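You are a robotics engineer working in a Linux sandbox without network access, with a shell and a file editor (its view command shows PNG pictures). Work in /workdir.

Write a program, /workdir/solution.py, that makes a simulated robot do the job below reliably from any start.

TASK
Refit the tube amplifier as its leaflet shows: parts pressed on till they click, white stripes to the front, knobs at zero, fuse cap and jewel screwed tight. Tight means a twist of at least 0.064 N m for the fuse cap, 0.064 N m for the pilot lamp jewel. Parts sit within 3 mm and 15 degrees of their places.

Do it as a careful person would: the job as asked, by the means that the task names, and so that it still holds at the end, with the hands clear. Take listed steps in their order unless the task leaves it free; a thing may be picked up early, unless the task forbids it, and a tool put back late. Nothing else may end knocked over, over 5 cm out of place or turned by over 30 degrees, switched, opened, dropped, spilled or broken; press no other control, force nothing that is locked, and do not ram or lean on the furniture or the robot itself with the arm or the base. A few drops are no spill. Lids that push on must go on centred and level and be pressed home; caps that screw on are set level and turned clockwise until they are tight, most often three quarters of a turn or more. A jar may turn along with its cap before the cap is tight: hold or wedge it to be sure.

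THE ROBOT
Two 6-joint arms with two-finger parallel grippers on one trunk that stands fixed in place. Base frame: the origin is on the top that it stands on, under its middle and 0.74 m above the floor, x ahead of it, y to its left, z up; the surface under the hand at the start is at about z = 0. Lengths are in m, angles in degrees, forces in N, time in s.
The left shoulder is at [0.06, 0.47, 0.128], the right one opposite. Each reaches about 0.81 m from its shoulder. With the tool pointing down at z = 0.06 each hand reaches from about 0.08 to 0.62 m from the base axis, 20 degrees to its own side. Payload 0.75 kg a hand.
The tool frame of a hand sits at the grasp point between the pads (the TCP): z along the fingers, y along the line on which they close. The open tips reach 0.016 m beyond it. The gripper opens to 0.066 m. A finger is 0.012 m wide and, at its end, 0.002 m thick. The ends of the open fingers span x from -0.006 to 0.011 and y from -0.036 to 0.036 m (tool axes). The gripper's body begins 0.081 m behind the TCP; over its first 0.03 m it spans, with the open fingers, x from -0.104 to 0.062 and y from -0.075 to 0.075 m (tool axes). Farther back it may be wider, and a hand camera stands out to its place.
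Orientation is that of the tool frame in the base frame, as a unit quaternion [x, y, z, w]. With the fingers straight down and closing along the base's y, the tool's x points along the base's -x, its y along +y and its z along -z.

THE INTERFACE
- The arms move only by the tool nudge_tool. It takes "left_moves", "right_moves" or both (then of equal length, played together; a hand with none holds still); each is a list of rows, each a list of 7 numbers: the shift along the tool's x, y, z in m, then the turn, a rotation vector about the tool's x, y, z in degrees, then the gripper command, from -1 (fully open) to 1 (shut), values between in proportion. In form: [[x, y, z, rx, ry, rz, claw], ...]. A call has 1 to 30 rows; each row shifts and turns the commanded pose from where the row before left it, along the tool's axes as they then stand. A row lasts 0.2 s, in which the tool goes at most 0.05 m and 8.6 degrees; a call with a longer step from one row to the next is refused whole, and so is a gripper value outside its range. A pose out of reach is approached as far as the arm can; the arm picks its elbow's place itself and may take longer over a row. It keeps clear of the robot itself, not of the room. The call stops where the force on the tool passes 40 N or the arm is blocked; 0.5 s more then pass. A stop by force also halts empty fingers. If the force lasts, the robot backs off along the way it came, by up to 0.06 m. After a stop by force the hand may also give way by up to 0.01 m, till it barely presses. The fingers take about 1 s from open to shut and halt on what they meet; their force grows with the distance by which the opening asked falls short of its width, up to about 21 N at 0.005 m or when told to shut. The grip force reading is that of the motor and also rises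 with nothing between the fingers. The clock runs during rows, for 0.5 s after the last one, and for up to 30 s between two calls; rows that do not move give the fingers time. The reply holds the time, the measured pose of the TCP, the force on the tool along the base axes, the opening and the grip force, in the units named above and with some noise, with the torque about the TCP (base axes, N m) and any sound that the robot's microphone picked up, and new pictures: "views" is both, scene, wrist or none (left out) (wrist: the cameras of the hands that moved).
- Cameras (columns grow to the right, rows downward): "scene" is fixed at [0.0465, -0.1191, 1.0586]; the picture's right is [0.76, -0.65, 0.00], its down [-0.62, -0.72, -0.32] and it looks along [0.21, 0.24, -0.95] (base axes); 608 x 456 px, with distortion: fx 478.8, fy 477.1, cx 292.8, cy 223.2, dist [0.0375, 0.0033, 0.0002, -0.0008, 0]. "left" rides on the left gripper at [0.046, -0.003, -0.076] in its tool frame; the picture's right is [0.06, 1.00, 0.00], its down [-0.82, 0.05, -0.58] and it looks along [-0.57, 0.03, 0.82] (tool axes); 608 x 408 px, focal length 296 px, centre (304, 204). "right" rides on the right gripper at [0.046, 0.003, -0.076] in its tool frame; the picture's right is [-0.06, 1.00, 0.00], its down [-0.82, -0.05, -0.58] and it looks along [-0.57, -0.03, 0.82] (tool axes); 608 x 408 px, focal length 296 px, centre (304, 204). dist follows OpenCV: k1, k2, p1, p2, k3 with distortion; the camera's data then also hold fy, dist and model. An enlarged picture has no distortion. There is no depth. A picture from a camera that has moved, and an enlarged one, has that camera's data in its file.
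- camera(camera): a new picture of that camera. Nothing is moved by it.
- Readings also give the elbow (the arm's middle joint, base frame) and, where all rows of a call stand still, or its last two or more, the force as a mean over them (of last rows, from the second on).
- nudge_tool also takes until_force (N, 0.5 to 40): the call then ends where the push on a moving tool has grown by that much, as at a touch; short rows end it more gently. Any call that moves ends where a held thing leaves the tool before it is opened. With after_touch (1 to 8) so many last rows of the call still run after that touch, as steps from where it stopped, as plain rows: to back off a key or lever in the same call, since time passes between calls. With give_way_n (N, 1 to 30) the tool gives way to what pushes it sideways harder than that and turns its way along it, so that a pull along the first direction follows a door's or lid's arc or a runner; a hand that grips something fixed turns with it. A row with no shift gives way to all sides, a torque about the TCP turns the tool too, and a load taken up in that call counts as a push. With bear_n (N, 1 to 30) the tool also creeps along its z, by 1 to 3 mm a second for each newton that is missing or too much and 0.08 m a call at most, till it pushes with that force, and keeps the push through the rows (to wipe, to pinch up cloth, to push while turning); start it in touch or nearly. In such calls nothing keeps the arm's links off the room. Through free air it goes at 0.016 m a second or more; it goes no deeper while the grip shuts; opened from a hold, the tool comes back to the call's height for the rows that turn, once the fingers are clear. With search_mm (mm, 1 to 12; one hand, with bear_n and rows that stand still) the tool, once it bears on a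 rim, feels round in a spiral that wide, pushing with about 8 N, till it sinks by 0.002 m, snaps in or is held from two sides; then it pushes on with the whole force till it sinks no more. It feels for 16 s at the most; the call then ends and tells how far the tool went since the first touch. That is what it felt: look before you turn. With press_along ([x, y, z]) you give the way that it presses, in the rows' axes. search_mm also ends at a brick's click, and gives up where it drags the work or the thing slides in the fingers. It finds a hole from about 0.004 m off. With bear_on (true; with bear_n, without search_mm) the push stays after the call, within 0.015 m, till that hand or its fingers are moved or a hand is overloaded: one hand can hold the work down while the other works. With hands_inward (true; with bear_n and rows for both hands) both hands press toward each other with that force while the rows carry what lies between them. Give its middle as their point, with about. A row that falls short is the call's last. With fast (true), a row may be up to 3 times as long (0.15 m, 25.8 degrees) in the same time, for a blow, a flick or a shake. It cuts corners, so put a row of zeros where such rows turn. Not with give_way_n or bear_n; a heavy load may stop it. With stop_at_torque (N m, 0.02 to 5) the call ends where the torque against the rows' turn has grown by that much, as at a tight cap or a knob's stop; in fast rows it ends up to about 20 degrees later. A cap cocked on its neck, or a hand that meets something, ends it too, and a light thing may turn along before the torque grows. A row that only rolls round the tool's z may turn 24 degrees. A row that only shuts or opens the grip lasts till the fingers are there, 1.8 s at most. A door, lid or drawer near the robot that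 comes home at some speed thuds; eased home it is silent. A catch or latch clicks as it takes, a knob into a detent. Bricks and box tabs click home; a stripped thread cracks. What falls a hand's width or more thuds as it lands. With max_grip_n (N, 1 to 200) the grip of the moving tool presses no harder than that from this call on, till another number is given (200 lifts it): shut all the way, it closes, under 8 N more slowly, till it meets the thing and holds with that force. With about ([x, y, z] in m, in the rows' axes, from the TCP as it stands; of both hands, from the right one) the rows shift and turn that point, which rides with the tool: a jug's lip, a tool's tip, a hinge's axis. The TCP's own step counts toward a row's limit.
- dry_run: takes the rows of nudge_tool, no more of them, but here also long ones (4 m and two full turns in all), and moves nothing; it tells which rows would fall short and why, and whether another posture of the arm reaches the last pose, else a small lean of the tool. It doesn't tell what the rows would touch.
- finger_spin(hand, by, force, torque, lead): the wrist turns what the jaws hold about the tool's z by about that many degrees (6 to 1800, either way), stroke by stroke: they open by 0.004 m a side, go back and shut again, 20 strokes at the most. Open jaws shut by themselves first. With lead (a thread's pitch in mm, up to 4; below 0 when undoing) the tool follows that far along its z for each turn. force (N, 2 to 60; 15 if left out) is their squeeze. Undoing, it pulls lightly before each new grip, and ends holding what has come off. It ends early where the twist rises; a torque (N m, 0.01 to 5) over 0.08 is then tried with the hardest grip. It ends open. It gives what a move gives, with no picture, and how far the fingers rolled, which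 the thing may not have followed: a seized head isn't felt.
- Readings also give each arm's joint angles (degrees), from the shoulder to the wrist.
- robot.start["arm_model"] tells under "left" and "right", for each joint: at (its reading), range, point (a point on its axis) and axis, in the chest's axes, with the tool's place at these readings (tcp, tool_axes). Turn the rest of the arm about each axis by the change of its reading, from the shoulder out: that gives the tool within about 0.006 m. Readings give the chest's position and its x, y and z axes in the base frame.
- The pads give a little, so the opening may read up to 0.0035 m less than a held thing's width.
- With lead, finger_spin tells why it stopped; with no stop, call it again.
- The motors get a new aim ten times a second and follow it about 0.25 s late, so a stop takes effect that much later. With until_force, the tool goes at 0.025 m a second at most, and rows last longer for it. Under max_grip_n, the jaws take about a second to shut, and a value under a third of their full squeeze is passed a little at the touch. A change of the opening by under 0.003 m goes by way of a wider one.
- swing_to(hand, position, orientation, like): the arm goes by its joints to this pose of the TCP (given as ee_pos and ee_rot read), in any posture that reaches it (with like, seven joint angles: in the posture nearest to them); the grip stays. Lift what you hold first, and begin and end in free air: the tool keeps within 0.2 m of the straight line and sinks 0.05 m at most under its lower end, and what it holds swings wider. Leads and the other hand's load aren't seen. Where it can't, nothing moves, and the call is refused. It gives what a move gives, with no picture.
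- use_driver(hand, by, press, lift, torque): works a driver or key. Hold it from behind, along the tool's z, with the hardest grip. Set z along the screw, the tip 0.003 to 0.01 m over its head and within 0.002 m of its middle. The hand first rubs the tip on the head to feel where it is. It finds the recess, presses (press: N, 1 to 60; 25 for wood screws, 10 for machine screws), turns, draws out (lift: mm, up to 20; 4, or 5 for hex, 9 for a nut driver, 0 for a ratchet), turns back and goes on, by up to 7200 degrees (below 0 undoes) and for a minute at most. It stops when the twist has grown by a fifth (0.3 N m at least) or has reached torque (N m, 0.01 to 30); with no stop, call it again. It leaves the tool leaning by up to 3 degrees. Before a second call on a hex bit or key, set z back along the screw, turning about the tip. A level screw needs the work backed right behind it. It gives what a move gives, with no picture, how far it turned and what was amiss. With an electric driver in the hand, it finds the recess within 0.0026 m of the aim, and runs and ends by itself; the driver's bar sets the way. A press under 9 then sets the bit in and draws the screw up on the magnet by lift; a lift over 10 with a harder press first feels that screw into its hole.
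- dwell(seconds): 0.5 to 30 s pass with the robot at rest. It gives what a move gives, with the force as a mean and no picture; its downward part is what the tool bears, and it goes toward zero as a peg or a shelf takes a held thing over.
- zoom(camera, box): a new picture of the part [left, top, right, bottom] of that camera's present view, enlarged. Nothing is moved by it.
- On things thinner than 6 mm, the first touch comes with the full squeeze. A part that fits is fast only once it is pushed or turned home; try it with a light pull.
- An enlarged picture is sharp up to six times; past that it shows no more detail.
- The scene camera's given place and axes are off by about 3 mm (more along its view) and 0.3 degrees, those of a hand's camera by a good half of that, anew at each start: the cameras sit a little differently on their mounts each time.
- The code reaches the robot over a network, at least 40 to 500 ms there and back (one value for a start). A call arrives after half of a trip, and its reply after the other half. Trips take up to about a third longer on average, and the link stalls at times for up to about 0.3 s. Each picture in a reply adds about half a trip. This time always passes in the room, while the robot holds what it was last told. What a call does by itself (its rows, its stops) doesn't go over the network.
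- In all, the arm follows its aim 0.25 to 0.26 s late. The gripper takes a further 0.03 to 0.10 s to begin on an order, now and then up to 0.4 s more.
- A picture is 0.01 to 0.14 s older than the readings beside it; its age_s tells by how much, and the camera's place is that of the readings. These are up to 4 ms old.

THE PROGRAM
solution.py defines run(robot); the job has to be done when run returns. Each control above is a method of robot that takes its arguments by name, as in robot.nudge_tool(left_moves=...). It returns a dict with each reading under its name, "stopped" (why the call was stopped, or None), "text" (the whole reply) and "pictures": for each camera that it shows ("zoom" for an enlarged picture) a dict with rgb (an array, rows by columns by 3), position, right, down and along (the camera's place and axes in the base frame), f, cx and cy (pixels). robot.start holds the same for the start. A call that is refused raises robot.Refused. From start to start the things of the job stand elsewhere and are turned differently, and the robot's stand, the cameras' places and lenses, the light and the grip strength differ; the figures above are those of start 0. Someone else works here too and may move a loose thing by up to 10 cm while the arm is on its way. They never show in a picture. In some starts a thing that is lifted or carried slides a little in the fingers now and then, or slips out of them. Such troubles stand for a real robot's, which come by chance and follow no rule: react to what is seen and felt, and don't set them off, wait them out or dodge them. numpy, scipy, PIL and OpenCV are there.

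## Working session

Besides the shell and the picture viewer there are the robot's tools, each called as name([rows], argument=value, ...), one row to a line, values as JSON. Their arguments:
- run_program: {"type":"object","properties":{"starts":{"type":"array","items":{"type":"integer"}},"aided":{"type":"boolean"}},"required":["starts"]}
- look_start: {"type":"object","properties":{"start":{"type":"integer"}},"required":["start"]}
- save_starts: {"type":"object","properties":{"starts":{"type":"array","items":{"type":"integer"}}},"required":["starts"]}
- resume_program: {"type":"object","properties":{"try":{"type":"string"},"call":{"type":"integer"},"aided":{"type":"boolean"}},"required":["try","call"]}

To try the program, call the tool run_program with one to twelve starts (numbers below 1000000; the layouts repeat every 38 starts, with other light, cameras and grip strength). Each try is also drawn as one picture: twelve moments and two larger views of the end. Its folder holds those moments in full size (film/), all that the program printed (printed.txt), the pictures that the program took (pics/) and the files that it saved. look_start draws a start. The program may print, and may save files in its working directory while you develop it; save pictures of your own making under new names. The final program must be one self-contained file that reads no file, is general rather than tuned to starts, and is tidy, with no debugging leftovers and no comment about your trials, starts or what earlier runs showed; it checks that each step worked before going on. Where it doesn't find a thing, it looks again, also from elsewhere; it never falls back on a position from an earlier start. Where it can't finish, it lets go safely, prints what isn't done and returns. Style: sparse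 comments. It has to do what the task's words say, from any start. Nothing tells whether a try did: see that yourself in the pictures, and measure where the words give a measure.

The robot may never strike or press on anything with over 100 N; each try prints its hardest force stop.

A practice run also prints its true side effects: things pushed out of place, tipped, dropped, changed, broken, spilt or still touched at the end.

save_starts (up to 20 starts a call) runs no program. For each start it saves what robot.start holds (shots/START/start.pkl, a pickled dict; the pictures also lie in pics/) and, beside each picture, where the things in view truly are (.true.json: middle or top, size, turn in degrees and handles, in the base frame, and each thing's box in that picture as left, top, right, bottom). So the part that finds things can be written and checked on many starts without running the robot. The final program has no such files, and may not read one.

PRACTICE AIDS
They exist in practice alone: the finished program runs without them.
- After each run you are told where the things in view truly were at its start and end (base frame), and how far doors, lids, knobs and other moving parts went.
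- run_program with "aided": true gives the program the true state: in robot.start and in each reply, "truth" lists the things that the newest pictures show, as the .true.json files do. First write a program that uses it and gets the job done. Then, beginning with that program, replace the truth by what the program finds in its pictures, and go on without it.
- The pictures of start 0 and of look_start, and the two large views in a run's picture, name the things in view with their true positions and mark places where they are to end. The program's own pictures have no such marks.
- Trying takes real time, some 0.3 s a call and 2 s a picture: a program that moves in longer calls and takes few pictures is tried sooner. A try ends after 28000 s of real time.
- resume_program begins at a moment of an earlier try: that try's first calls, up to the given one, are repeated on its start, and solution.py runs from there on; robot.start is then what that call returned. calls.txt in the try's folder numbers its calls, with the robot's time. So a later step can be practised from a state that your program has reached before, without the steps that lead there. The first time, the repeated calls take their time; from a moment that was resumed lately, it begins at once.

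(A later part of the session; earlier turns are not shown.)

run_program(starts=[224,247,248,263,264,265,228,230,231,232,233,235])

```text
start 224: the program ran to its end; ended at 542 s after 284 calls; force stops 0; side effects: none; picture: runs/035_start224/film.png
truly, at the start (base frame, m): cartridge fuse middle [0.313, 0.176, 0.02], turned 88.0 degrees; power tube middle [0.479, 0.276, 0.057], turned -72.0 degrees; power tube middle [0.421, 0.172, 0.057], turned -127.0 degrees; rectifier tube middle [0.475, 0.17, 0.052], turned -42.0 degrees; filter capacitor middle [0.479, 0.012, 0.038], turned -157.0 degrees; filter capacitor middle [0.375, 0.367, 0.038], turned -154.0 degrees; preamp tube middle [0.423, 0.225, 0.042], turned -92.0 degrees; tube shield middle [0.52, -0.181, 0.032], turned -153.0 degrees; preamp tube middle [0.371, 0.28, 0.042], turned -52.0 degrees; tube shield middle [0.171, -0.179, 0.032], turned -169.0 degrees; preamp tube middle [0.367, 0.174, 0.042], turned -12.0 degrees; tube shield middle [0.492, -0.052, 0.032], turned 179.0 degrees; amplifier knob middle [0.241, -0.247, 0.01], turned -145.0 degrees; amplifier knob middle [0.184, -0.242, 0.01], turned -105.0 degrees; amplifier knob middle [0.312, -0.246, 0.01], turned -38.0 degrees; amplifier knob middle [0.206, -0.313, 0.01], turned -177.0 degrees
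truly, at the end (base frame, m): cartridge fuse middle [0.313, 0.176, 0.02], turned 88.0 degrees; power tube middle [0.479, 0.276, 0.057], turned -72.0 degrees; power tube middle [0.421, 0.172, 0.057], turned -127.0 degrees; rectifier tube middle [0.475, 0.17, 0.052], turned -42.0 degrees; filter capacitor middle [0.329, -0.151, 0.095], turned -90.0 degrees; filter capacitor middle [0.329, -0.093, 0.095], turned -90.0 degrees; preamp tube middle [0.423, 0.225, 0.042], turned -92.0 degrees; tube shield middle [0.52, -0.181, 0.032], turned -153.0 degrees; preamp tube middle [0.371, 0.28, 0.042], turned -52.0 degrees; tube shield middle [0.171, -0.179, 0.032], turned -169.0 degrees; preamp tube middle [0.367, 0.174, 0.042], turned -12.0 degrees; tube shield middle [0.492, -0.052, 0.032], turned 179.0 degrees; amplifier knob middle [0.241, -0.247, 0.01], turned -145.0 degrees; amplifier knob middle [0.184, -0.242, 0.01], turned -105.0 degrees; amplifier knob middle [0.312, -0.246, 0.01], turned -38.0 degrees; amplifier knob middle [0.206, -0.313, 0.01], turned -177.0 degrees

start 247: the program ran to its end; ended at 2282 s after 1109 calls; force stops 0; side effects: none; picture: runs/035_start247/film.png
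truly, at the start (base frame, m): power tube middle [0.364, 0.331, 0.057], turned -72.0 degrees; power tube middle [0.307, 0.227, 0.057], turned -127.0 degrees; rectifier tube middle [0.361, 0.225, 0.052], turned -42.0 degrees; filter capacitor middle [0.508, 0.044, 0.038], turned -173.0 degrees; filter capacitor middle [0.456, 0.413, 0.038], turned -96.0 degrees; preamp tube middle [0.309, 0.28, 0.042], turned -92.0 degrees; tube shield middle [0.496, -0.11, 0.032], turned 134.0 degrees; preamp tube middle [0.256, 0.334, 0.042], turned -52.0 degrees; tube shield middle [0.499, -0.19, 0.032], turned 93.0 degrees; preamp tube middle [0.253, 0.228, 0.042], turned -12.0 degrees; tube shield middle [0.505, -0.25, 0.032], turned -70.0 degrees; amplifier knob middle [0.203, -0.191, 0.01], turned -122.0 degrees; amplifier knob middle [0.137, -0.125, 0.01], turned -69.0 degrees; amplifier knob middle [0.321, -0.17, 0.01], turned -59.0 degrees; amplifier knob middle [0.279, -0.234, 0.01], turned -99.0 degrees; amplifier knob middle [0.343, -0.233, 0.01], turned -92.0 degrees
truly, at the end (base frame, m): power tube middle [0.397, 0.067, 0.108], turned -90.0 degrees; power tube middle [0.397, 0.127, 0.108], turned -90.0 degrees; rectifier tube middle [0.397, 0.007, 0.103], turned -90.0 degrees; filter capacitor middle [0.329, -0.043, 0.095], turned -89.0 degrees; filter capacitor middle [0.329, -0.101, 0.095], turned -89.0 degrees; tube shield middle [0.331, 0.127, 0.089], turned 57.0 degrees; tube shield middle [0.331, 0.017, 0.089], turned 83.0 degrees; tube shield middle [0.331, 0.072, 0.089], turned -14.0 degrees; amplifier knob middle [0.275, 0.099, 0.068], turned -90.0 degrees; amplifier knob middle [0.275, 0.14, 0.068], turned -89.0 degrees; amplifier knob middle [0.275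, -0.024, 0.068], turned -91.0 degrees; amplifier knob middle [0.275, 0.017, 0.068], turned -90.0 degrees; amplifier knob middle [0.275, 0.058, 0.068], turned -90.0 degrees; fuse cap middle [0.273, -0.11, 0.081], turned 167.0 degrees; pilot lamp jewel middle [0.273, -0.068, 0.074], turned -85.0 degrees; service case middle [0.321, -0.46, 0.017], turned -90.0 degrees

start 248: the program ran to its end; ended at 1794 s after 1091 calls; force stops 0; side effects: none; picture: runs/035_start248/film.png
truly, at the start (base frame, m): cartridge fuse middle [0.308, 0.229, 0.02], turned 96.0 degrees; power tube middle [0.459, 0.351, 0.057], turned -64.0 degrees; power tube middle [0.416, 0.24, 0.057], turned -119.0 degrees; rectifier tube middle [0.469, 0.245, 0.052], turned -34.0 degrees; filter capacitor middle [0.274, 0.434, 0.038], turned 43.0 degrees; filter capacitor middle [0.14, 0.293, 0.038], turned -162.0 degrees; preamp tube middle [0.411, 0.293, 0.042], turned -84.0 degrees; tube shield middle [0.164, -0.138, 0.032], turned -24.0 degrees; preamp tube middle [0.352, 0.34, 0.042], turned -44.0 degrees; tube shield middle [0.455, -0.239, 0.032], turned 118.0 degrees; preamp tube middle [0.362, 0.235, 0.042], turned -4.0 degrees; tube shield middle [0.094, -0.184, 0.032], turned -132.0 degrees; amplifier knob middle [0.268, -0.195, 0.01], turned -113.0 degrees; amplifier knob middle [0.187, -0.227, 0.01], turned -104.0 degrees; amplifier knob middle [0.334, -0.169, 0.01], turned 171.0 degrees; amplifier knob middle [0.237, -0.265, 0.01], turned -104.0 degrees
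truly, at the end (base frame, m): power tube middle [0.397, 0.067, 0.108], turned -90.0 degrees; power tube middle [0.397, 0.127, 0.108], turned -89.0 degrees; rectifier tube middle [0.397, 0.007, 0.103], turned -92.0 degrees; filter capacitor middle [0.329, -0.101, 0.095], turned -90.0 degrees; filter capacitor middle [0.329, -0.043, 0.095], turned -88.0 degrees; tube shield middle [0.331, 0.017, 0.089], turned -4.0 degrees; tube shield middle [0.331, 0.072, 0.089], turned 163.0 degrees; tube shield middle [0.331, 0.127, 0.089], turned 165.0 degrees; amplifier knob middle [0.275, 0.099, 0.068], turned -90.0 degrees; amplifier knob middle [0.275, 0.14, 0.068], turned -92.0 degrees; amplifier knob middle [0.275, -0.024, 0.068], turned -90.0 degrees; amplifier knob middle [0.275, 0.017, 0.068], turned -91.0 degrees; amplifier knob middle [0.275, 0.058, 0.068], turned -89.0 degrees; fuse cap middle [0.273, -0.11, 0.081], turned 6.0 degrees; pilot lamp jewel middle [0.273, -0.068, 0.074], turned 62.0 degrees; service case middle [0.321, -0.46, 0.017], turned -90.0 degrees

start 263: the program ran to its end; ended at 1775 s after 955 calls; force stops 0; side effects: none; picture: runs/035_start263/film.png
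truly, at the start (base frame, m): cartridge fuse middle [0.313, 0.21, 0.02], turned 90.0 degrees; power tube middle [0.476, 0.315, 0.057], turned -70.0 degrees; power tube middle [0.421, 0.209, 0.057], turned -125.0 degrees; rectifier tube middle [0.475, 0.209, 0.052], turned -40.0 degrees; filter capacitor middle [0.366, 0.425, 0.038], turned 45.0 degrees; filter capacitor middle [0.213, 0.414, 0.038], turned 18.0 degrees; preamp tube middle [0.422, 0.262, 0.042], turned -90.0 degrees; tube shield middle [0.471, 0.076, 0.032], turned 165.0 degrees; preamp tube middle [0.368, 0.315, 0.042], turned -50.0 degrees; tube shield middle [0.478, -0.026, 0.032], turned -72.0 degrees; preamp tube middle [0.367, 0.209, 0.042], turned -10.0 degrees; tube shield middle [0.465, -0.222, 0.032], turned 104.0 degrees; amplifier knob middle [0.184, -0.156, 0.01], turned 29.0 degrees; amplifier knob middle [0.167, -0.221, 0.01], turned -38.0 degrees; amplifier knob middle [0.273, -0.182, 0.01], turned 25.0 degrees; amplifier knob middle [0.249, -0.276, 0.01], turned -117.0 degrees
truly, at the end (base frame, m): power tube middle [0.397, 0.067, 0.108], turned -90.0 degrees; power tube middle [0.397, 0.127, 0.108], turned -88.0 degrees; rectifier tube middle [0.397, 0.007, 0.103], turned -91.0 degrees; filter capacitor middle [0.329, -0.101, 0.095], turned -89.0 degrees; filter capacitor middle [0.329, -0.043, 0.095], turned -89.0 degrees; tube shield middle [0.331, 0.072, 0.089], turned 156.0 degrees; tube shield middle [0.331, 0.127, 0.089], turned 5.0 degrees; tube shield middle [0.331, 0.017, 0.089], turned -75.0 degrees; amplifier knob middle [0.275, 0.099, 0.068], turned -90.0 degrees; amplifier knob middle [0.275, 0.14, 0.068], turned -89.0 degrees; amplifier knob middle [0.275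, 0.058, 0.068], turned -90.0 degrees; amplifier knob middle [0.275, 0.017, 0.068], turned -91.0 degrees; amplifier knob middle [0.275, -0.024, 0.068], turned -90.0 degrees; fuse cap middle [0.273, -0.11, 0.081], turned 173.0 degrees; pilot lamp jewel middle [0.273, -0.068, 0.074], turned 91.0 degrees; service case middle [0.321, -0.46, 0.017], turned -90.0 degrees

start 264: the program ran to its end; ended at 1877 s after 1190 calls; force stops 0; side effects: none; picture: runs/035_start264/film.png
truly, at the start (base frame, m): cartridge fuse middle [0.295, 0.227, 0.02], turned 90.0 degrees; power tube middle [0.457, 0.333, 0.057], turned -70.0 degrees; power tube middle [0.403, 0.227, 0.057], turned -125.0 degrees; rectifier tube middle [0.457, 0.227, 0.052], turned -40.0 degrees; filter capacitor middle [0.566, 0.267, 0.038], turned 34.0 degrees; filter capacitor middle [0.493, 0.432, 0.038], turned 118.0 degrees; preamp tube middle [0.403, 0.28, 0.042], turned -90.0 degrees; tube shield middle [0.507, -0.068, 0.032], turned -65.0 degrees; preamp tube middle [0.349, 0.333, 0.042], turned -50.0 degrees; tube shield middle [0.507, 0.069, 0.032], turned 100.0 degrees; preamp tube middle [0.349, 0.227, 0.042], turned -10.0 degrees; tube shield middle [0.225, -0.258, 0.032], turned -29.0 degrees; amplifier knob middle [0.178, -0.091, 0.01], turned -109.0 degrees; amplifier knob middle [0.195, -0.155, 0.01], turned -87.0 degrees; amplifier knob middle [0.287, -0.201, 0.01], turned -20.0 degrees; amplifier knob middle [0.335, -0.192, 0.01], turned -125.0 degrees
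truly, at the end (base frame, m): power tube middle [0.397, 0.067, 0.108], turned -90.0 degrees; power tube middle [0.397, 0.127, 0.108], turned -90.0 degrees; rectifier tube middle [0.397, 0.007, 0.103], turned -91.0 degrees; filter capacitor middle [0.329, -0.043, 0.095], turned -90.0 degrees; filter capacitor middle [0.329, -0.101, 0.095], turned -89.0 degrees; tube shield middle [0.331, 0.072, 0.089], turned -158.0 degrees; tube shield middle [0.331, 0.017, 0.089], turned 95.0 degrees; tube shield middle [0.331, 0.127, 0.089], turned -171.0 degrees; amplifier knob middle [0.275, 0.14, 0.068], turned -90.0 degrees; amplifier knob middle [0.275, 0.099, 0.068], turned -90.0 degrees; amplifier knob middle [0.275, 0.017, 0.068], turned -90.0 degrees; amplifier knob middle [0.275, -0.024, 0.068], turned -90.0 degrees; amplifier knob middle [0.275, 0.058, 0.068], turned -90.0 degrees; fuse cap middle [0.273, -0.11, 0.081], turned -32.0 degrees; pilot lamp jewel middle [0.273, -0.068, 0.074], turned -23.0 degrees; service case middle [0.321, -0.46, 0.017], turned -90.0 degrees

start 265: the program ran to its end; ended at 1534 s after 949 calls; force stops 0; side effects: none; picture: runs/035_start265/film.png
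truly, at the start (base frame, m): cartridge fuse middle [0.295, 0.227, 0.02], turned 90.0 degrees; power tube middle [0.457, 0.333, 0.057], turned -70.0 degrees; power tube middle [0.403, 0.227, 0.057], turned -125.0 degrees; rectifier tube middle [0.457, 0.227, 0.052], turned -40.0 degrees; filter capacitor middle [0.352, 0.409, 0.038], turned -12.0 degrees; filter capacitor middle [0.208, 0.328, 0.038], turned 167.0 degrees; preamp tube middle [0.403, 0.28, 0.042], turned -90.0 degrees; tube shield middle [0.5, -0.151, 0.032], turned -75.0 degrees; preamp tube middle [0.349, 0.333, 0.042], turned -50.0 degrees; tube shield middle [0.503, -0.008, 0.032], turned 130.0 degrees; preamp tube middle [0.349, 0.227, 0.042], turned -10.0 degrees; tube shield middle [0.507, -0.219, 0.032], turned 24.0 degrees; amplifier knob middle [0.209, -0.102, 0.01], turned -136.0 degrees; amplifier knob middle [0.275, -0.216, 0.01], turned 177.0 degrees; amplifier knob middle [0.343, -0.164, 0.01], turned 91.0 degrees; amplifier knob middle [0.304, -0.273, 0.01], turned -132.0 degrees
truly, at the end (base frame, m): power tube middle [0.397, 0.067, 0.108], turned -90.0 degrees; power tube middle [0.397, 0.127, 0.108], turned -90.0 degrees; rectifier tube middle [0.397, 0.007, 0.103], turned -91.0 degrees; filter capacitor middle [0.329, -0.043, 0.095], turned -89.0 degrees; filter capacitor middle [0.329, -0.101, 0.095], turned -91.0 degrees; tube shield middle [0.331, 0.072, 0.089], turned -37.0 degrees; tube shield middle [0.331, 0.127, 0.089], turned 148.0 degrees; preamp tube middle [0.331, 0.127, 0.086], turned 110.0 degrees; tube shield middle [0.331, 0.017, 0.089], turned -152.0 degrees; amplifier knob middle [0.275, 0.14, 0.068], turned -91.0 degrees; amplifier knob middle [0.275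, 0.099, 0.068], turned -90.0 degrees; amplifier knob middle [0.275, -0.024, 0.068], turned -90.0 degrees; amplifier knob middle [0.275, 0.017, 0.068], turned -91.0 degrees; amplifier knob middle [0.275, 0.058, 0.068], turned -89.0 degrees; fuse cap middle [0.273, -0.11, 0.081], turned -69.0 degrees; pilot lamp jewel middle [0.273, -0.068, 0.074], turned -134.0 degrees

start 228: the program ran to its end; ended at 2418 s after 1399 calls; force stops 0; side effects: none; picture: runs/035_start228/film.png
truly, at the start (base frame, m): power tube middle [0.433, 0.4, 0.057], turned -73.0 degrees; power tube middle [0.375, 0.297, 0.057], turned -128.0 degrees; rectifier tube middle [0.429, 0.294, 0.052], turned -43.0 degrees; filter capacitor middle [0.155, 0.165, 0.038], turned -108.0 degrees; filter capacitor middle [0.406, 0.491, 0.038], turned 41.0 degrees; preamp tube middle [0.377, 0.35, 0.042], turned -93.0 degrees; tube shield middle [0.211, -0.086, 0.032], turned 23.0 degrees; preamp tube middle [0.326, 0.405, 0.042], turned -53.0 degrees; tube shield middle [0.461, -0.187, 0.032], turned -125.0 degrees; preamp tube middle [0.321, 0.299, 0.042], turned -13.0 degrees; tube shield middle [0.502, -0.046, 0.032], turned 40.0 degrees; amplifier knob middle [0.259, -0.134, 0.01], turned -146.0 degrees; amplifier knob middle [0.14, -0.155, 0.01], turned -95.0 degrees; amplifier knob middle [0.315, -0.13, 0.01], turned -30.0 degrees; amplifier knob middle [0.331, -0.194, 0.01], turned -122.0 degrees; amplifier knob middle [0.431, -0.123, 0.01], turned 166.0 degrees
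truly, at the end (base frame, m): power tube middle [0.397, 0.117, 0.108], turned -90.0 degrees; power tube middle [0.397, 0.177, 0.108], turned -90.0 degrees; rectifier tube middle [0.397, 0.057, 0.103], turned -96.0 degrees; filter capacitor middle [0.329, -0.051, 0.095], turned -91.0 degrees; filter capacitor middle [0.329, 0.007, 0.095], turned -89.0 degrees; tube shield middle [0.331, 0.067, 0.089], turned -15.0 degrees; tube shield middle [0.331, 0.122, 0.089], turned -51.0 degrees; tube shield middle [0.331, 0.177, 0.089], turned -119.0 degrees; amplifier knob middle [0.275, 0.149, 0.068], turned -89.0 degrees; amplifier knob middle [0.275, 0.19, 0.068], turned -90.0 degrees; amplifier knob middle [0.275, 0.108, 0.068], turned -90.0 degrees; amplifier knob middle [0.275, 0.067, 0.068], turned -89.0 degrees; amplifier knob middle [0.275, 0.026, 0.068], turned -91.0 degrees; fuse cap middle [0.273, -0.06, 0.081], turned 153.0 degrees; pilot lamp jewel middle [0.273, -0.018, 0.074], turned -57.0 degrees; service case middle [0.321, -0.41, 0.017], turned -90.0 degrees

start 230: the program ran to its end; ended at 1833 s after 994 calls; force stops 0; side effects: none; picture: runs/035_start230/film.png
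truly, at the start (base frame, m): cartridge fuse middle [0.328, 0.241, 0.02], turned 89.0 degrees; power tube middle [0.491, 0.345, 0.057], turned -71.0 degrees; power tube middle [0.436, 0.24, 0.057], turned -126.0 degrees; rectifier tube middle [0.49, 0.239, 0.052], turned -41.0 degrees; filter capacitor middle [0.11, 0.06, 0.038], turned -62.0 degrees; filter capacitor middle [0.311, 0.452, 0.038], turned 81.0 degrees; preamp tube middle [0.436, 0.293, 0.042], turned -91.0 degrees; tube shield middle [0.494, -0.213, 0.032], turned 161.0 degrees; preamp tube middle [0.383, 0.347, 0.042], turned -51.0 degrees; tube shield middle [0.5, 0.092, 0.032], turned 60.0 degrees; preamp tube middle [0.382, 0.241, 0.042], turned -11.0 degrees; tube shield middle [0.505, -0.265, 0.032], turned -72.0 degrees; amplifier knob middle [0.143, -0.143, 0.01], turned -133.0 degrees; amplifier knob middle [0.22, -0.223, 0.01], turned -50.0 degrees; amplifier knob middle [0.287, -0.209, 0.01], turned -1.0 degrees; amplifier knob middle [0.431, -0.167, 0.01], turned -87.0 degrees
truly, at the end (base frame, m): power tube middle [0.397, 0.067, 0.108], turned -90.0 degrees; power tube middle [0.397, 0.127, 0.108], turned -88.0 degrees; rectifier tube middle [0.397, 0.007, 0.103], turned -94.0 degrees; filter capacitor middle [0.329, -0.101, 0.095], turned -90.0 degrees; filter capacitor middle [0.329, -0.043, 0.095], turned -90.0 degrees; tube shield middle [0.331, 0.072, 0.089], turned -111.0 degrees; tube shield middle [0.331, 0.017, 0.089], turned 59.0 degrees; tube shield middle [0.331, 0.127, 0.089], turned 140.0 degrees; amplifier knob middle [0.275, 0.14, 0.068], turned -90.0 degrees; amplifier knob middle [0.275, 0.058, 0.068], turned -90.0 degrees; amplifier knob middle [0.275,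 0.099, 0.068], turned -90.0 degrees; amplifier knob middle [0.275, -0.024, 0.068], turned -90.0 degrees; amplifier knob middle [0.275, 0.017, 0.068], turned -90.0 degrees; fuse cap middle [0.273, -0.11, 0.081], turned -145.0 degrees; pilot lamp jewel middle [0.273, -0.068, 0.074], turned -14.0 degrees; service case middle [0.321, -0.46, 0.017], turned -90.0 degrees

start 231: the program ran to its end; ended at 1594 s after 886 calls; force stops 0; side effects: none; picture: runs/035_start231/film.png
truly, at the start (base frame, m): power tube middle [0.452, 0.349, 0.057], turned -63.0 degrees; power tube middle [0.412, 0.237, 0.057], turned -118.0 degrees; rectifier tube middle [0.465, 0.243, 0.052], turned -33.0 degrees; filter capacitor middle [0.209, 0.305, 0.038], turned -22.0 degrees; filter capacitor middle [0.592, 0.379, 0.038], turned -141.0 degrees; preamp tube middle [0.405, 0.289, 0.042], turned -83.0 degrees; tube shield middle [0.187, -0.109, 0.032], turned -12.0 degrees; preamp tube middle [0.345, 0.335, 0.042], turned -43.0 degrees; tube shield middle [0.444, -0.258, 0.032], turned -15.0 degrees; preamp tube middle [0.358, 0.23, 0.042], turned -3.0 degrees; tube shield middle [0.496, -0.092, 0.032], turned 152.0 degrees; amplifier knob middle [0.27, -0.18, 0.01], turned -69.0 degrees; amplifier knob middle [0.222, -0.198, 0.01], turned -75.0 degrees; amplifier knob middle [0.418, -0.169, 0.01], turned -21.0 degrees; amplifier knob middle [0.328, -0.266, 0.01], turned 128.0 degrees; amplifier knob middle [0.355, -0.188, 0.01], turned 12.0 degrees
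truly, at the end (base frame, m): power tube middle [0.397, 0.067, 0.108], turned -90.0 degrees; power tube middle [0.397, 0.127, 0.108], turned -89.0 degrees; rectifier tube middle [0.397, 0.007, 0.103], turned -91.0 degrees; filter capacitor middle [0.329, -0.043, 0.095], turned -90.0 degrees; filter capacitor middle [0.329, -0.101, 0.095], turned -89.0 degrees; tube shield middle [0.331, 0.017, 0.089], turned 17.0 degrees; tube shield middle [0.331, 0.072, 0.089], turned 61.0 degrees; tube shield middle [0.331, 0.127, 0.089], turned 70.0 degrees; amplifier knob middle [0.275, 0.099, 0.068], turned -90.0 degrees; amplifier knob middle [0.275, 0.14, 0.068], turned -90.0 degrees; amplifier knob middle [0.275, 0.017, 0.068], turned -91.0 degrees; amplifier knob middle [0.275, 0.058, 0.068], turned -89.0 degrees; amplifier knob middle [0.275, -0.024, 0.068], turned -90.0 degrees; fuse cap middle [0.273, -0.11, 0.081], turned -116.0 degrees; pilot lamp jewel middle [0.273, -0.068, 0.074], turned -47.0 degrees; service case middle [0.321, -0.46, 0.017], turned -90.0 degrees

start 232: the program ran to its end; ended at 1760 s after 1096 calls; force stops 0; side effects: none; picture: runs/035_start232/film.png
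truly, at the start (base frame, m): cartridge fuse middle [0.292, 0.21, 0.02], turned 94.0 degrees; power tube middle [0.446, 0.328, 0.057], turned -66.0 degrees; power tube middle [0.4, 0.218, 0.057], turned -121.0 degrees; rectifier tube middle [0.454, 0.222, 0.052], turned -36.0 degrees; filter capacitor middle [0.232, 0.427, 0.038], turned -155.0 degrees; filter capacitor middle [0.33, 0.402, 0.038], turned 143.0 degrees; preamp tube middle [0.396, 0.271, 0.042], turned -86.0 degrees; tube shield middle [0.442, -0.268, 0.032], turned 51.0 degrees; preamp tube middle [0.338, 0.319, 0.042], turned -46.0 degrees; tube shield middle [0.498, 0.022, 0.032], turned -124.0 degrees; preamp tube middle [0.346, 0.214, 0.042], turned -6.0 degrees; tube shield middle [0.494, -0.13, 0.032], turned -49.0 degrees; amplifier knob middle [0.158, -0.06, 0.01], turned -115.0 degrees; amplifier knob middle [0.268, -0.181, 0.01], turned -52.0 degrees; amplifier knob middle [0.337, -0.2, 0.01], turned 32.0 degrees; amplifier knob middle [0.204, -0.244, 0.01], turned -88.0 degrees
truly, at the end (base frame, m): power tube middle [0.397, 0.067, 0.108], turned -90.0 degrees; power tube middle [0.397, 0.127, 0.108], turned -89.0 degrees; rectifier tube middle [0.397, 0.007, 0.103], turned -92.0 degrees; filter capacitor middle [0.329, -0.043, 0.095], turned -89.0 degrees; filter capacitor middle [0.329, -0.101, 0.095], turned -90.0 degrees; tube shield middle [0.331, 0.072, 0.089], turned 70.0 degrees; tube shield middle [0.331, 0.127, 0.089], turned -144.0 degrees; tube shield middle [0.331, 0.017, 0.089], turned -126.0 degrees; amplifier knob middle [0.275, 0.14, 0.068], turned -92.0 degrees; amplifier knob middle [0.275, 0.099, 0.068], turned -90.0 degrees; amplifier knob middle [0.275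, 0.058, 0.068], turned -89.0 degrees; amplifier knob middle [0.275, -0.024, 0.068], turned -90.0 degrees; amplifier knob middle [0.275, 0.017, 0.068], turned -91.0 degrees; fuse cap middle [0.273, -0.11, 0.081], turned -126.0 degrees; pilot lamp jewel middle [0.273, -0.068, 0.074], turned 143.0 degrees; service case middle [0.321, -0.46, 0.017], turned -90.0 degrees

start 233: the program ran to its end; ended at 1941 s after 992 calls; force stops 0; side effects: none; picture: runs/035_start233/film.png
truly, at the start (base frame, m): cartridge fuse middle [0.301, 0.265, 0.02], turned 95.0 degrees; power tube middle [0.453, 0.385, 0.057], turned -65.0 degrees; power tube middle [0.409, 0.274, 0.057], turned -120.0 degrees; rectifier tube middle [0.462, 0.279, 0.052], turned -35.0 degrees; filter capacitor middle [0.141, 0.146, 0.038], turned -144.0 degrees; filter capacitor middle [0.297, 0.46, 0.038], turned 13.0 degrees; preamp tube middle [0.404, 0.327, 0.042], turned -85.0 degrees; tube shield middle [0.532, -0.161, 0.032], turned 164.0 degrees; preamp tube middle [0.345, 0.375, 0.042], turned -45.0 degrees; tube shield middle [0.489, -0.072, 0.032], turned 32.0 degrees; preamp tube middle [0.355, 0.27, 0.042], turned -5.0 degrees; tube shield middle [0.495, 0.139, 0.032], turned -33.0 degrees; amplifier knob middle [0.188, -0.067, 0.01], turned -55.0 degrees; amplifier knob middle [0.248, -0.194, 0.01], turned -48.0 degrees; amplifier knob middle [0.26, -0.126, 0.01], turned -55.0 degrees; amplifier knob middle [0.446, -0.217, 0.01], turned -141.0 degrees
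truly, at the end (base frame, m): power tube middle [0.397, 0.117, 0.108], turned -90.0 degrees; power tube middle [0.397, 0.177, 0.108], turned -90.0 degrees; rectifier tube middle [0.397, 0.057, 0.103], turned -91.0 degrees; filter capacitor middle [0.329, -0.051, 0.095], turned -90.0 degrees; filter capacitor middle [0.329, 0.007, 0.095], turned -89.0 degrees; tube shield middle [0.331, 0.122, 0.089], turned -121.0 degrees; preamp tube middle [0.331, 0.177, 0.086], turned -119.0 degrees; tube shield middle [0.331, 0.177, 0.089], turned -45.0 degrees; tube shield middle [0.331, 0.067, 0.089], turned 22.0 degrees; amplifier knob middle [0.275, 0.19, 0.068], turned -91.0 degrees; amplifier knob middle [0.275, 0.067, 0.068], turned -90.0 degrees; amplifier knob middle [0.275, 0.108, 0.068], turned -89.0 degrees; amplifier knob middle [0.275, 0.026, 0.068], turned -90.0 degrees; amplifier knob middle [0.275, 0.149, 0.068], turned -91.0 degrees; fuse cap middle [0.273, -0.06, 0.081], turned -30.0 degrees; pilot lamp jewel middle [0.273, -0.018, 0.074], turned 152.0 degrees

start 235: the program ran to its end; ended at 1576 s after 974 calls; force stops 0; side effects: none; picture: runs/035_start235/film.png
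truly, at the start (base frame, m): cartridge fuse middle [0.301, 0.224, 0.02], turned 86.0 degrees; power tube middle [0.47, 0.318, 0.057], turned -74.0 degrees; power tube middle [0.409, 0.216, 0.057], turned -129.0 degrees; rectifier tube middle [0.463, 0.213, 0.052], turned -44.0 degrees; filter capacitor middle [0.265, 0.439, 0.038], turned 173.0 degrees; filter capacitor middle [0.188, 0.27, 0.038], turned -100.0 degrees; preamp tube middle [0.412, 0.269, 0.042], turned -94.0 degrees; tube shield middle [0.165, 0.032, 0.032], turned -70.0 degrees; preamp tube middle [0.362, 0.326, 0.042], turned -54.0 degrees; tube shield middle [0.489, 0.107, 0.032], turned -124.0 degrees; preamp tube middle [0.355, 0.22, 0.042], turned -14.0 degrees; tube shield middle [0.487, -0.007, 0.032], turned -72.0 degrees; amplifier knob middle [0.24, -0.198, 0.01], turned -162.0 degrees; amplifier knob middle [0.207, -0.126, 0.01], turned -61.0 degrees; amplifier knob middle [0.306, -0.178, 0.01], turned -123.0 degrees; amplifier knob middle [0.261, -0.262, 0.01], turned -91.0 degrees
truly, at the end (base frame, m): power tube middle [0.397, 0.067, 0.108], turned -90.0 degrees; power tube middle [0.397, 0.127, 0.108], turned -89.0 degrees; rectifier tube middle [0.397, 0.007, 0.103], turned -90.0 degrees; filter capacitor middle [0.329, -0.043, 0.095], turned -89.0 degrees; filter capacitor middle [0.329, -0.101, 0.095], turned -91.0 degrees; tube shield middle [0.331, 0.017, 0.089], turned -43.0 degrees; tube shield middle [0.331, 0.072, 0.089], turned -52.0 degrees; tube shield middle [0.331, 0.127, 0.089], turned 161.0 degrees; amplifier knob middle [0.275, 0.14, 0.068], turned -90.0 degrees; amplifier knob middle [0.275, 0.017, 0.068], turned -89.0 degrees; amplifier knob middle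 [0.275, 0.099, 0.068], turned -90.0 degrees; amplifier knob middle [0.275, -0.024, 0.068], turned -90.0 degrees; amplifier knob middle [0.275, 0.058, 0.068], turned -90.0 degrees; fuse cap middle [0.273, -0.11, 0.081], turned -6.0 degrees; pilot lamp jewel middle [0.273, -0.068, 0.074], turned -87.0 degrees; service case middle [0.321, -0.46, 0.017], turned -90.0 degrees
```

```bash
cd /workdir; rm -rf src_035; cp -r src src_035; python tools/sum.py -w330 runs/035_start*
```

```text
# 035_start224 t 536 plain 3 | 
    ?bul.63>.76 SURVEY[][] <NOTE strand capacitor 0> ex.61 s3.7 ?cap.73>.48 ?bul.44>.76 SURVEY[][capacitor]
   capacitor1 l c18.0 p48 stage lying: ex.54 <tr563/2> s3.1
# 035_start228 t 2410 plain 26 | 
    ?bul.68>.76 SURVEY[][]
   rectifier0 l c0.0 p0: ex.54 [-2° -0.2 -4.7 .52] 7.7 P0:-0.6!
   capacitor0 l c4.6 p-16: ex.75 <the held thing left the tool; the comma > <the held thing left the tool; the comman> ?cap.73>.45 SURVEY[][capacitor]
   capacitor1 l c0.7 p0: ex.06 <the capacitor is not where it was seen> ?cap.73>.16 ?cap.73>.15 ?cap.70>.54 SURVEY[][capacitor]
   fuse0 l c1.9 p-8: ex.70 2.8 2.9 3.8 s2.0
   jewel0 l c12.1 p0: ex.62 roll1+7 2.3 tight1111/5.8
   cap0 r c7.1 p0: ex.52 roll-8+17 4.8 tight1042/14.2
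   knob1 l c2.6 p8: ex.73 2.1 [4° 0.8 -0.4 .56] 5.1 P5:-1.4!
   knob3 r c2.6 p8: ex.80 <the held thing left the tool; the comm t> <the held thing left the tool; the comman> ?kno.47>.49 SURVEY[][knob]
   knob3 r c2.6 p8: ex.80 <the held thing left the tool; the comm> <the held thing left the tool; the comman> ?kno.53>.58 ?kno.46>.49 SURVEY[][knob]
   knob3 r c5.0 p-8: ex.84 -1.9 0.0 1.0 4.9 P10:-0.6!
# 035_start230 t 1825 plain 19 | 
    ?bul.60>.71 SURVEY[][]
   rectifier0 l c1.1 p8: ex.59 [-1° -0.8 -0.3 .33] [-0° -0.1 -0.2 .33] 2.0 4.4 P10:-0.8!
   capacitor1 l c2.4 p8: ex.62 <tr0/14> 6.2 P10:-0.7!
   shield2 r c6.7 p-8 stage: ex.81 [5° 2.8 2.2 .79] s4.5
   jewel0 r c12.2 p0: ex.07 <the jewel is not where it was seen> SURVEY[][]
   jewel0 r c12.2 p0: ex.67 roll0+6 2.2 tight1161/6.8
   cap0 r c9.0 p0: ex.49 roll-10+25 3.0 tight1077/4.7
# 035_start231 t 1586 plain 22 | 
    ?bul.65>.69 SURVEY[][]
   jewel0 r c12.1 p0: ex.66 roll-9+6 2.1 tight1101/6.7
   cap0 r c9.0 p0: ex.52 roll-9+24 3.7 tight1045/2.2
# 035_start232 t 1753 plain 17 | 
    ?bul.66>.75 SURVEY[][]
   shield1 r c6.7 p-8 stage: ex.84 s6.9
   jewel0 r c14.7 p-8 stage: ex.60 s7.0
   jewel0 r c9.1 p0: ex.62 roll0+6 [0° 2.1 -4.1 .58] 1.4 tight1157/1.3
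   cap0 r c7.7 p0: ex.46 roll-9+25 4.3 tight1112/1.6
   knob1 r c4.8 p16: ex.04 <the knob is not where it was seen> SURVEY[][]
   knob2 r c4.1 p8: ex.67 0.3 [4° 0.9 -0.5 .68] 2.1 [5° 1.2 -0.5 .69] 1.6 5.0 P5:-0.9!
   knob4 r c3.6 p-8: ex.76 1.1 5.5 P15:-0.8 [6° 1.4 -0.4 .71] 0.0 1.5 1.7 2.0 0.2 -0.1 3.6 P5:-1.1!
# 035_start233 t 1933 plain 21 | 
    ?bul.51>.79 SURVEY[][]
   fuse0 l c1.9 p8: ex.63 0.1 2.3 5.2 s-0.2
   jewel0 r c12.1 p0: ex.65 roll1+6 <pop> 2.9 <a part has come loose> s3.5 <NOTE mend bulb 0 0.0> s-0.5 P0:-0.1!
   jewel0 r c12.1 p0: ex.66 roll1+6 1.9 tight1173/19.1
   cap0 r c9.0 p0: ex.52 roll-9+24 3.9 tight1098/1.7
# 035_start235 t 1568 plain 17 | 
    ?bul.68>.71 SURVEY[][]
   preamp1 l c0.7 p0: ex.69 0.1 -0.0 0.2 6.2 P0:0.1!
   jewel0 r c9.1 p0: ex.69 roll0+6 2.7 tight1151/22.1
   cap0 r c6.2 p0: ex.48 roll-8+22 2.3 tight1173/1.8
   knob2 r c5.2 p0: ex.76 1.8 1.6 0.7 -0.4 1.5 0.7 2.9 P10:-0.9!
   knob4 r c4.6 p-8: ex.79 0.7 0.9 0.7 -0.3 5.7 P5:-0.6!
# 035_start247 t 2273 plain 25 | 
    ?cap.54>.51 ?bul.61>.81 SURVEY[][]
   rectifier0 l c1.4 p8: ex.59 1.2 1.4 2.7 P10:-0.7!
   capacitor1 r c0.7 p0: ex.06 <the capacitor is not where it was seen> ?cap.82>.16 ?cap.70>.45 SURVEY[][capacitor]
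   jewel0 r c12.1 p0: ex.62 roll0+6 2.5 tight1107/5.7
   cap0 r c6.6 p0: ex.52 roll1+22 4.5 tight1069/3.1
   knob0 r c5.0 p0 stage: ex.03 <the knob is not where it was seen> SURVEY[][]
# 035_start248 t 1787 plain 17 | 
    ?bul.72>.77 SURVEY[][]
   power0 l c0.0 p0: ex.57 0.1 0.9 1.3 3.9 P15:-1.1!
   capacitor1 l c2.2 p8: ex.58 0.3 1.9 2.2 1.5 3.4 P15:-1.0!
   preamp0 l c1.3 p8: ex.70 0.3 0.3 0.4 0.3 4.9 P5:0.0!
   shield2 r c6.7 p0 stage: ex.91 <tr589/2> s3.9
   jewel0 r c19.5 p-24 stage: ex.62 [1° -1.7 5.0 .62] s-1.6
   jewel0 r c11.8 p0: ex.68 roll-10+6 1.8 tight1128/17.2
   cap0 r c9.2 p0: ex.49 roll-8+22 3.4 tight1063/2.3
   knob0 l c0.8 p0: ex.75 1.9 1.9 1.4 5.3 P0:-0.8!
   knob2 r c3.6 p0: ex.77 0.7 1.5 1.3 0.1 2.4 P0:-0.8!
# 035_start263 t 1767 plain 19 | 
    ?bul.52>.77 SURVEY[][]
   fuse0 l c8.4 p16: ex.57 2.4 2.0 3.1 -1.0 -0.5 1.0 2.2 s0.8
   jewel0 r c9.2 p0: ex.63 roll1+6 2.3 tight1106/3.3
   cap0 r c7.9 p0: ex.50 roll-19+22 3.8 tight1103/10.1
   knob2 r c4.3 p0: ex.80 0.4 1.5 2.9 P5:-0.9!
# 035_start264 t 1870 plain 19 | 
    ?bul.69>.74 SURVEY[][]
   shield1 r c6.5 p0 stage: ex.84 <the held thing left the tool; the comm> <the held thing left the tool; the comman> ?shi.80>.17 ?shi.66>.68 ?bul.64>.76 SURVEY[][shield]
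   fuse0 l c6.6 p-16: ex.68 [-9° -5.0 -1.4 .65] 2.0 1.9 2.0 2.2 1.6 1.9 1.7 1.7 2.1 1.1 1.2 1.0 0.6 5.3 s0.2
   jewel0 r c12.7 p0: ex.07 <the jewel is not where it was seen> SURVEY[][]
   jewel0 r c12.7 p0: ex.63 roll-10+6 2.3 tight1122/13.5
   cap0 r c6.6 p0: ex.44 roll-18+20 4.0 tight1058/2.2
   knob3 r c3.5 p-8: ex.73 1.2 0.8 1.4 1.7 -0.5 7.3 P0:-0.8!
# 035_start265 t 1527 plain 17 | 
    ?bul.71>.75 SURVEY[][]
   power0 l c0.0 p0: ex.55 2.1 1.7 2.4 P15:-0.5!
   capacitor0 l c9.2 p24: ex.64 1.1 0.4 0.9 2.1 6.1 P10:-0.6!
   capacitor1 l c3.0 p8: ex.60 2.1 1.3 6.9 P10:-0.9!
   bulb0 r c1.1 p-8: ex.69 2.5 P5:-0.9! <pop> <NOTE mend bulb 0 0.0> s0.9 P0:0.8!
   jewel0 r c12.1 p0: ex.63 roll1+6 1.6 tight1107/2.9
   cap0 r c6.6 p0: ex.44 roll-18+21 3.3 tight1085/1.8
```

```bash
cd /workdir; cat tools/final.py; python tools/final.py tmp/final.py; wc tmp/final.py; sed -n 1,14p tmp/final.py
```

```text
import glob,re,ast,sys
src=''.join(open(f).read() for f in sorted(glob.glob('/workdir/src/[a-y]*.py')))
src=''.join(l for l in src.splitlines(True) if not l.rstrip().endswith('#dev'))
out=sys.argv[1] if len(sys.argv)>1 else '/workdir/solution.py'
open(out,'w').write(src)
tree=ast.parse(src)
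words=re.findall(r'\w+',src)
for n in ast.walk(tree):
    if isinstance(n,(ast.FunctionDef,ast.ClassDef)) and words.count(n.name)<2 and not n.name.startswith('__'): print('unused',n.name)
    if isinstance(n,ast.FunctionDef):
        st={m.id for m in ast.walk(n) if isinstance(m,ast.Name) and isinstance(m.ctx,ast.Store)}|{a.arg for a in n.args.args}
        ld={m.id for m in ast.walk(n) if isinstance(m,ast.Name) and isinstance(m.ctx,ast.Load)}
        if st-ld-{'_','self'}: print(n.name,'never reads',st-ld-{'_','self'})
    if isinstance(n,ast.Attribute) and isinstance(n.ctx,ast.Store) and words.count(n.attr)<2: print('unused attr',n.attr)
for n in tree.body:
    if isinstance(n,ast.Assign):
        for m in ast.walk(n.targets[0]):
            if isinstance(m,ast.Name) and words.count(m.id)<2: print('unused const',m.id)
print(len(src.splitlines()),'lines; longest',max(map(len,src.splitlines())),'| dev words:',[w for w in set(words) if w.startswith('dev_') or w in('log','keep','note','MM','pickle')])
details never reads {'heights', 'shape', 'eye', 'P'}
2067 lines; longest 152 | dev words: ['log']
  2067  13416 103546 tmp/final.py
import re
from collections import namedtuple
from contextlib import suppress
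from functools import lru_cache

import cv2
import numpy as np
from scipy.ndimage import binary_dilation, label, median_filter
from scipy.spatial.transform import Rotation as Rot

inv, norm, rad, deg = np.linalg.inv, np.linalg.norm, np.radians, np.degrees
UP = np.array([0., 0, 1])
```

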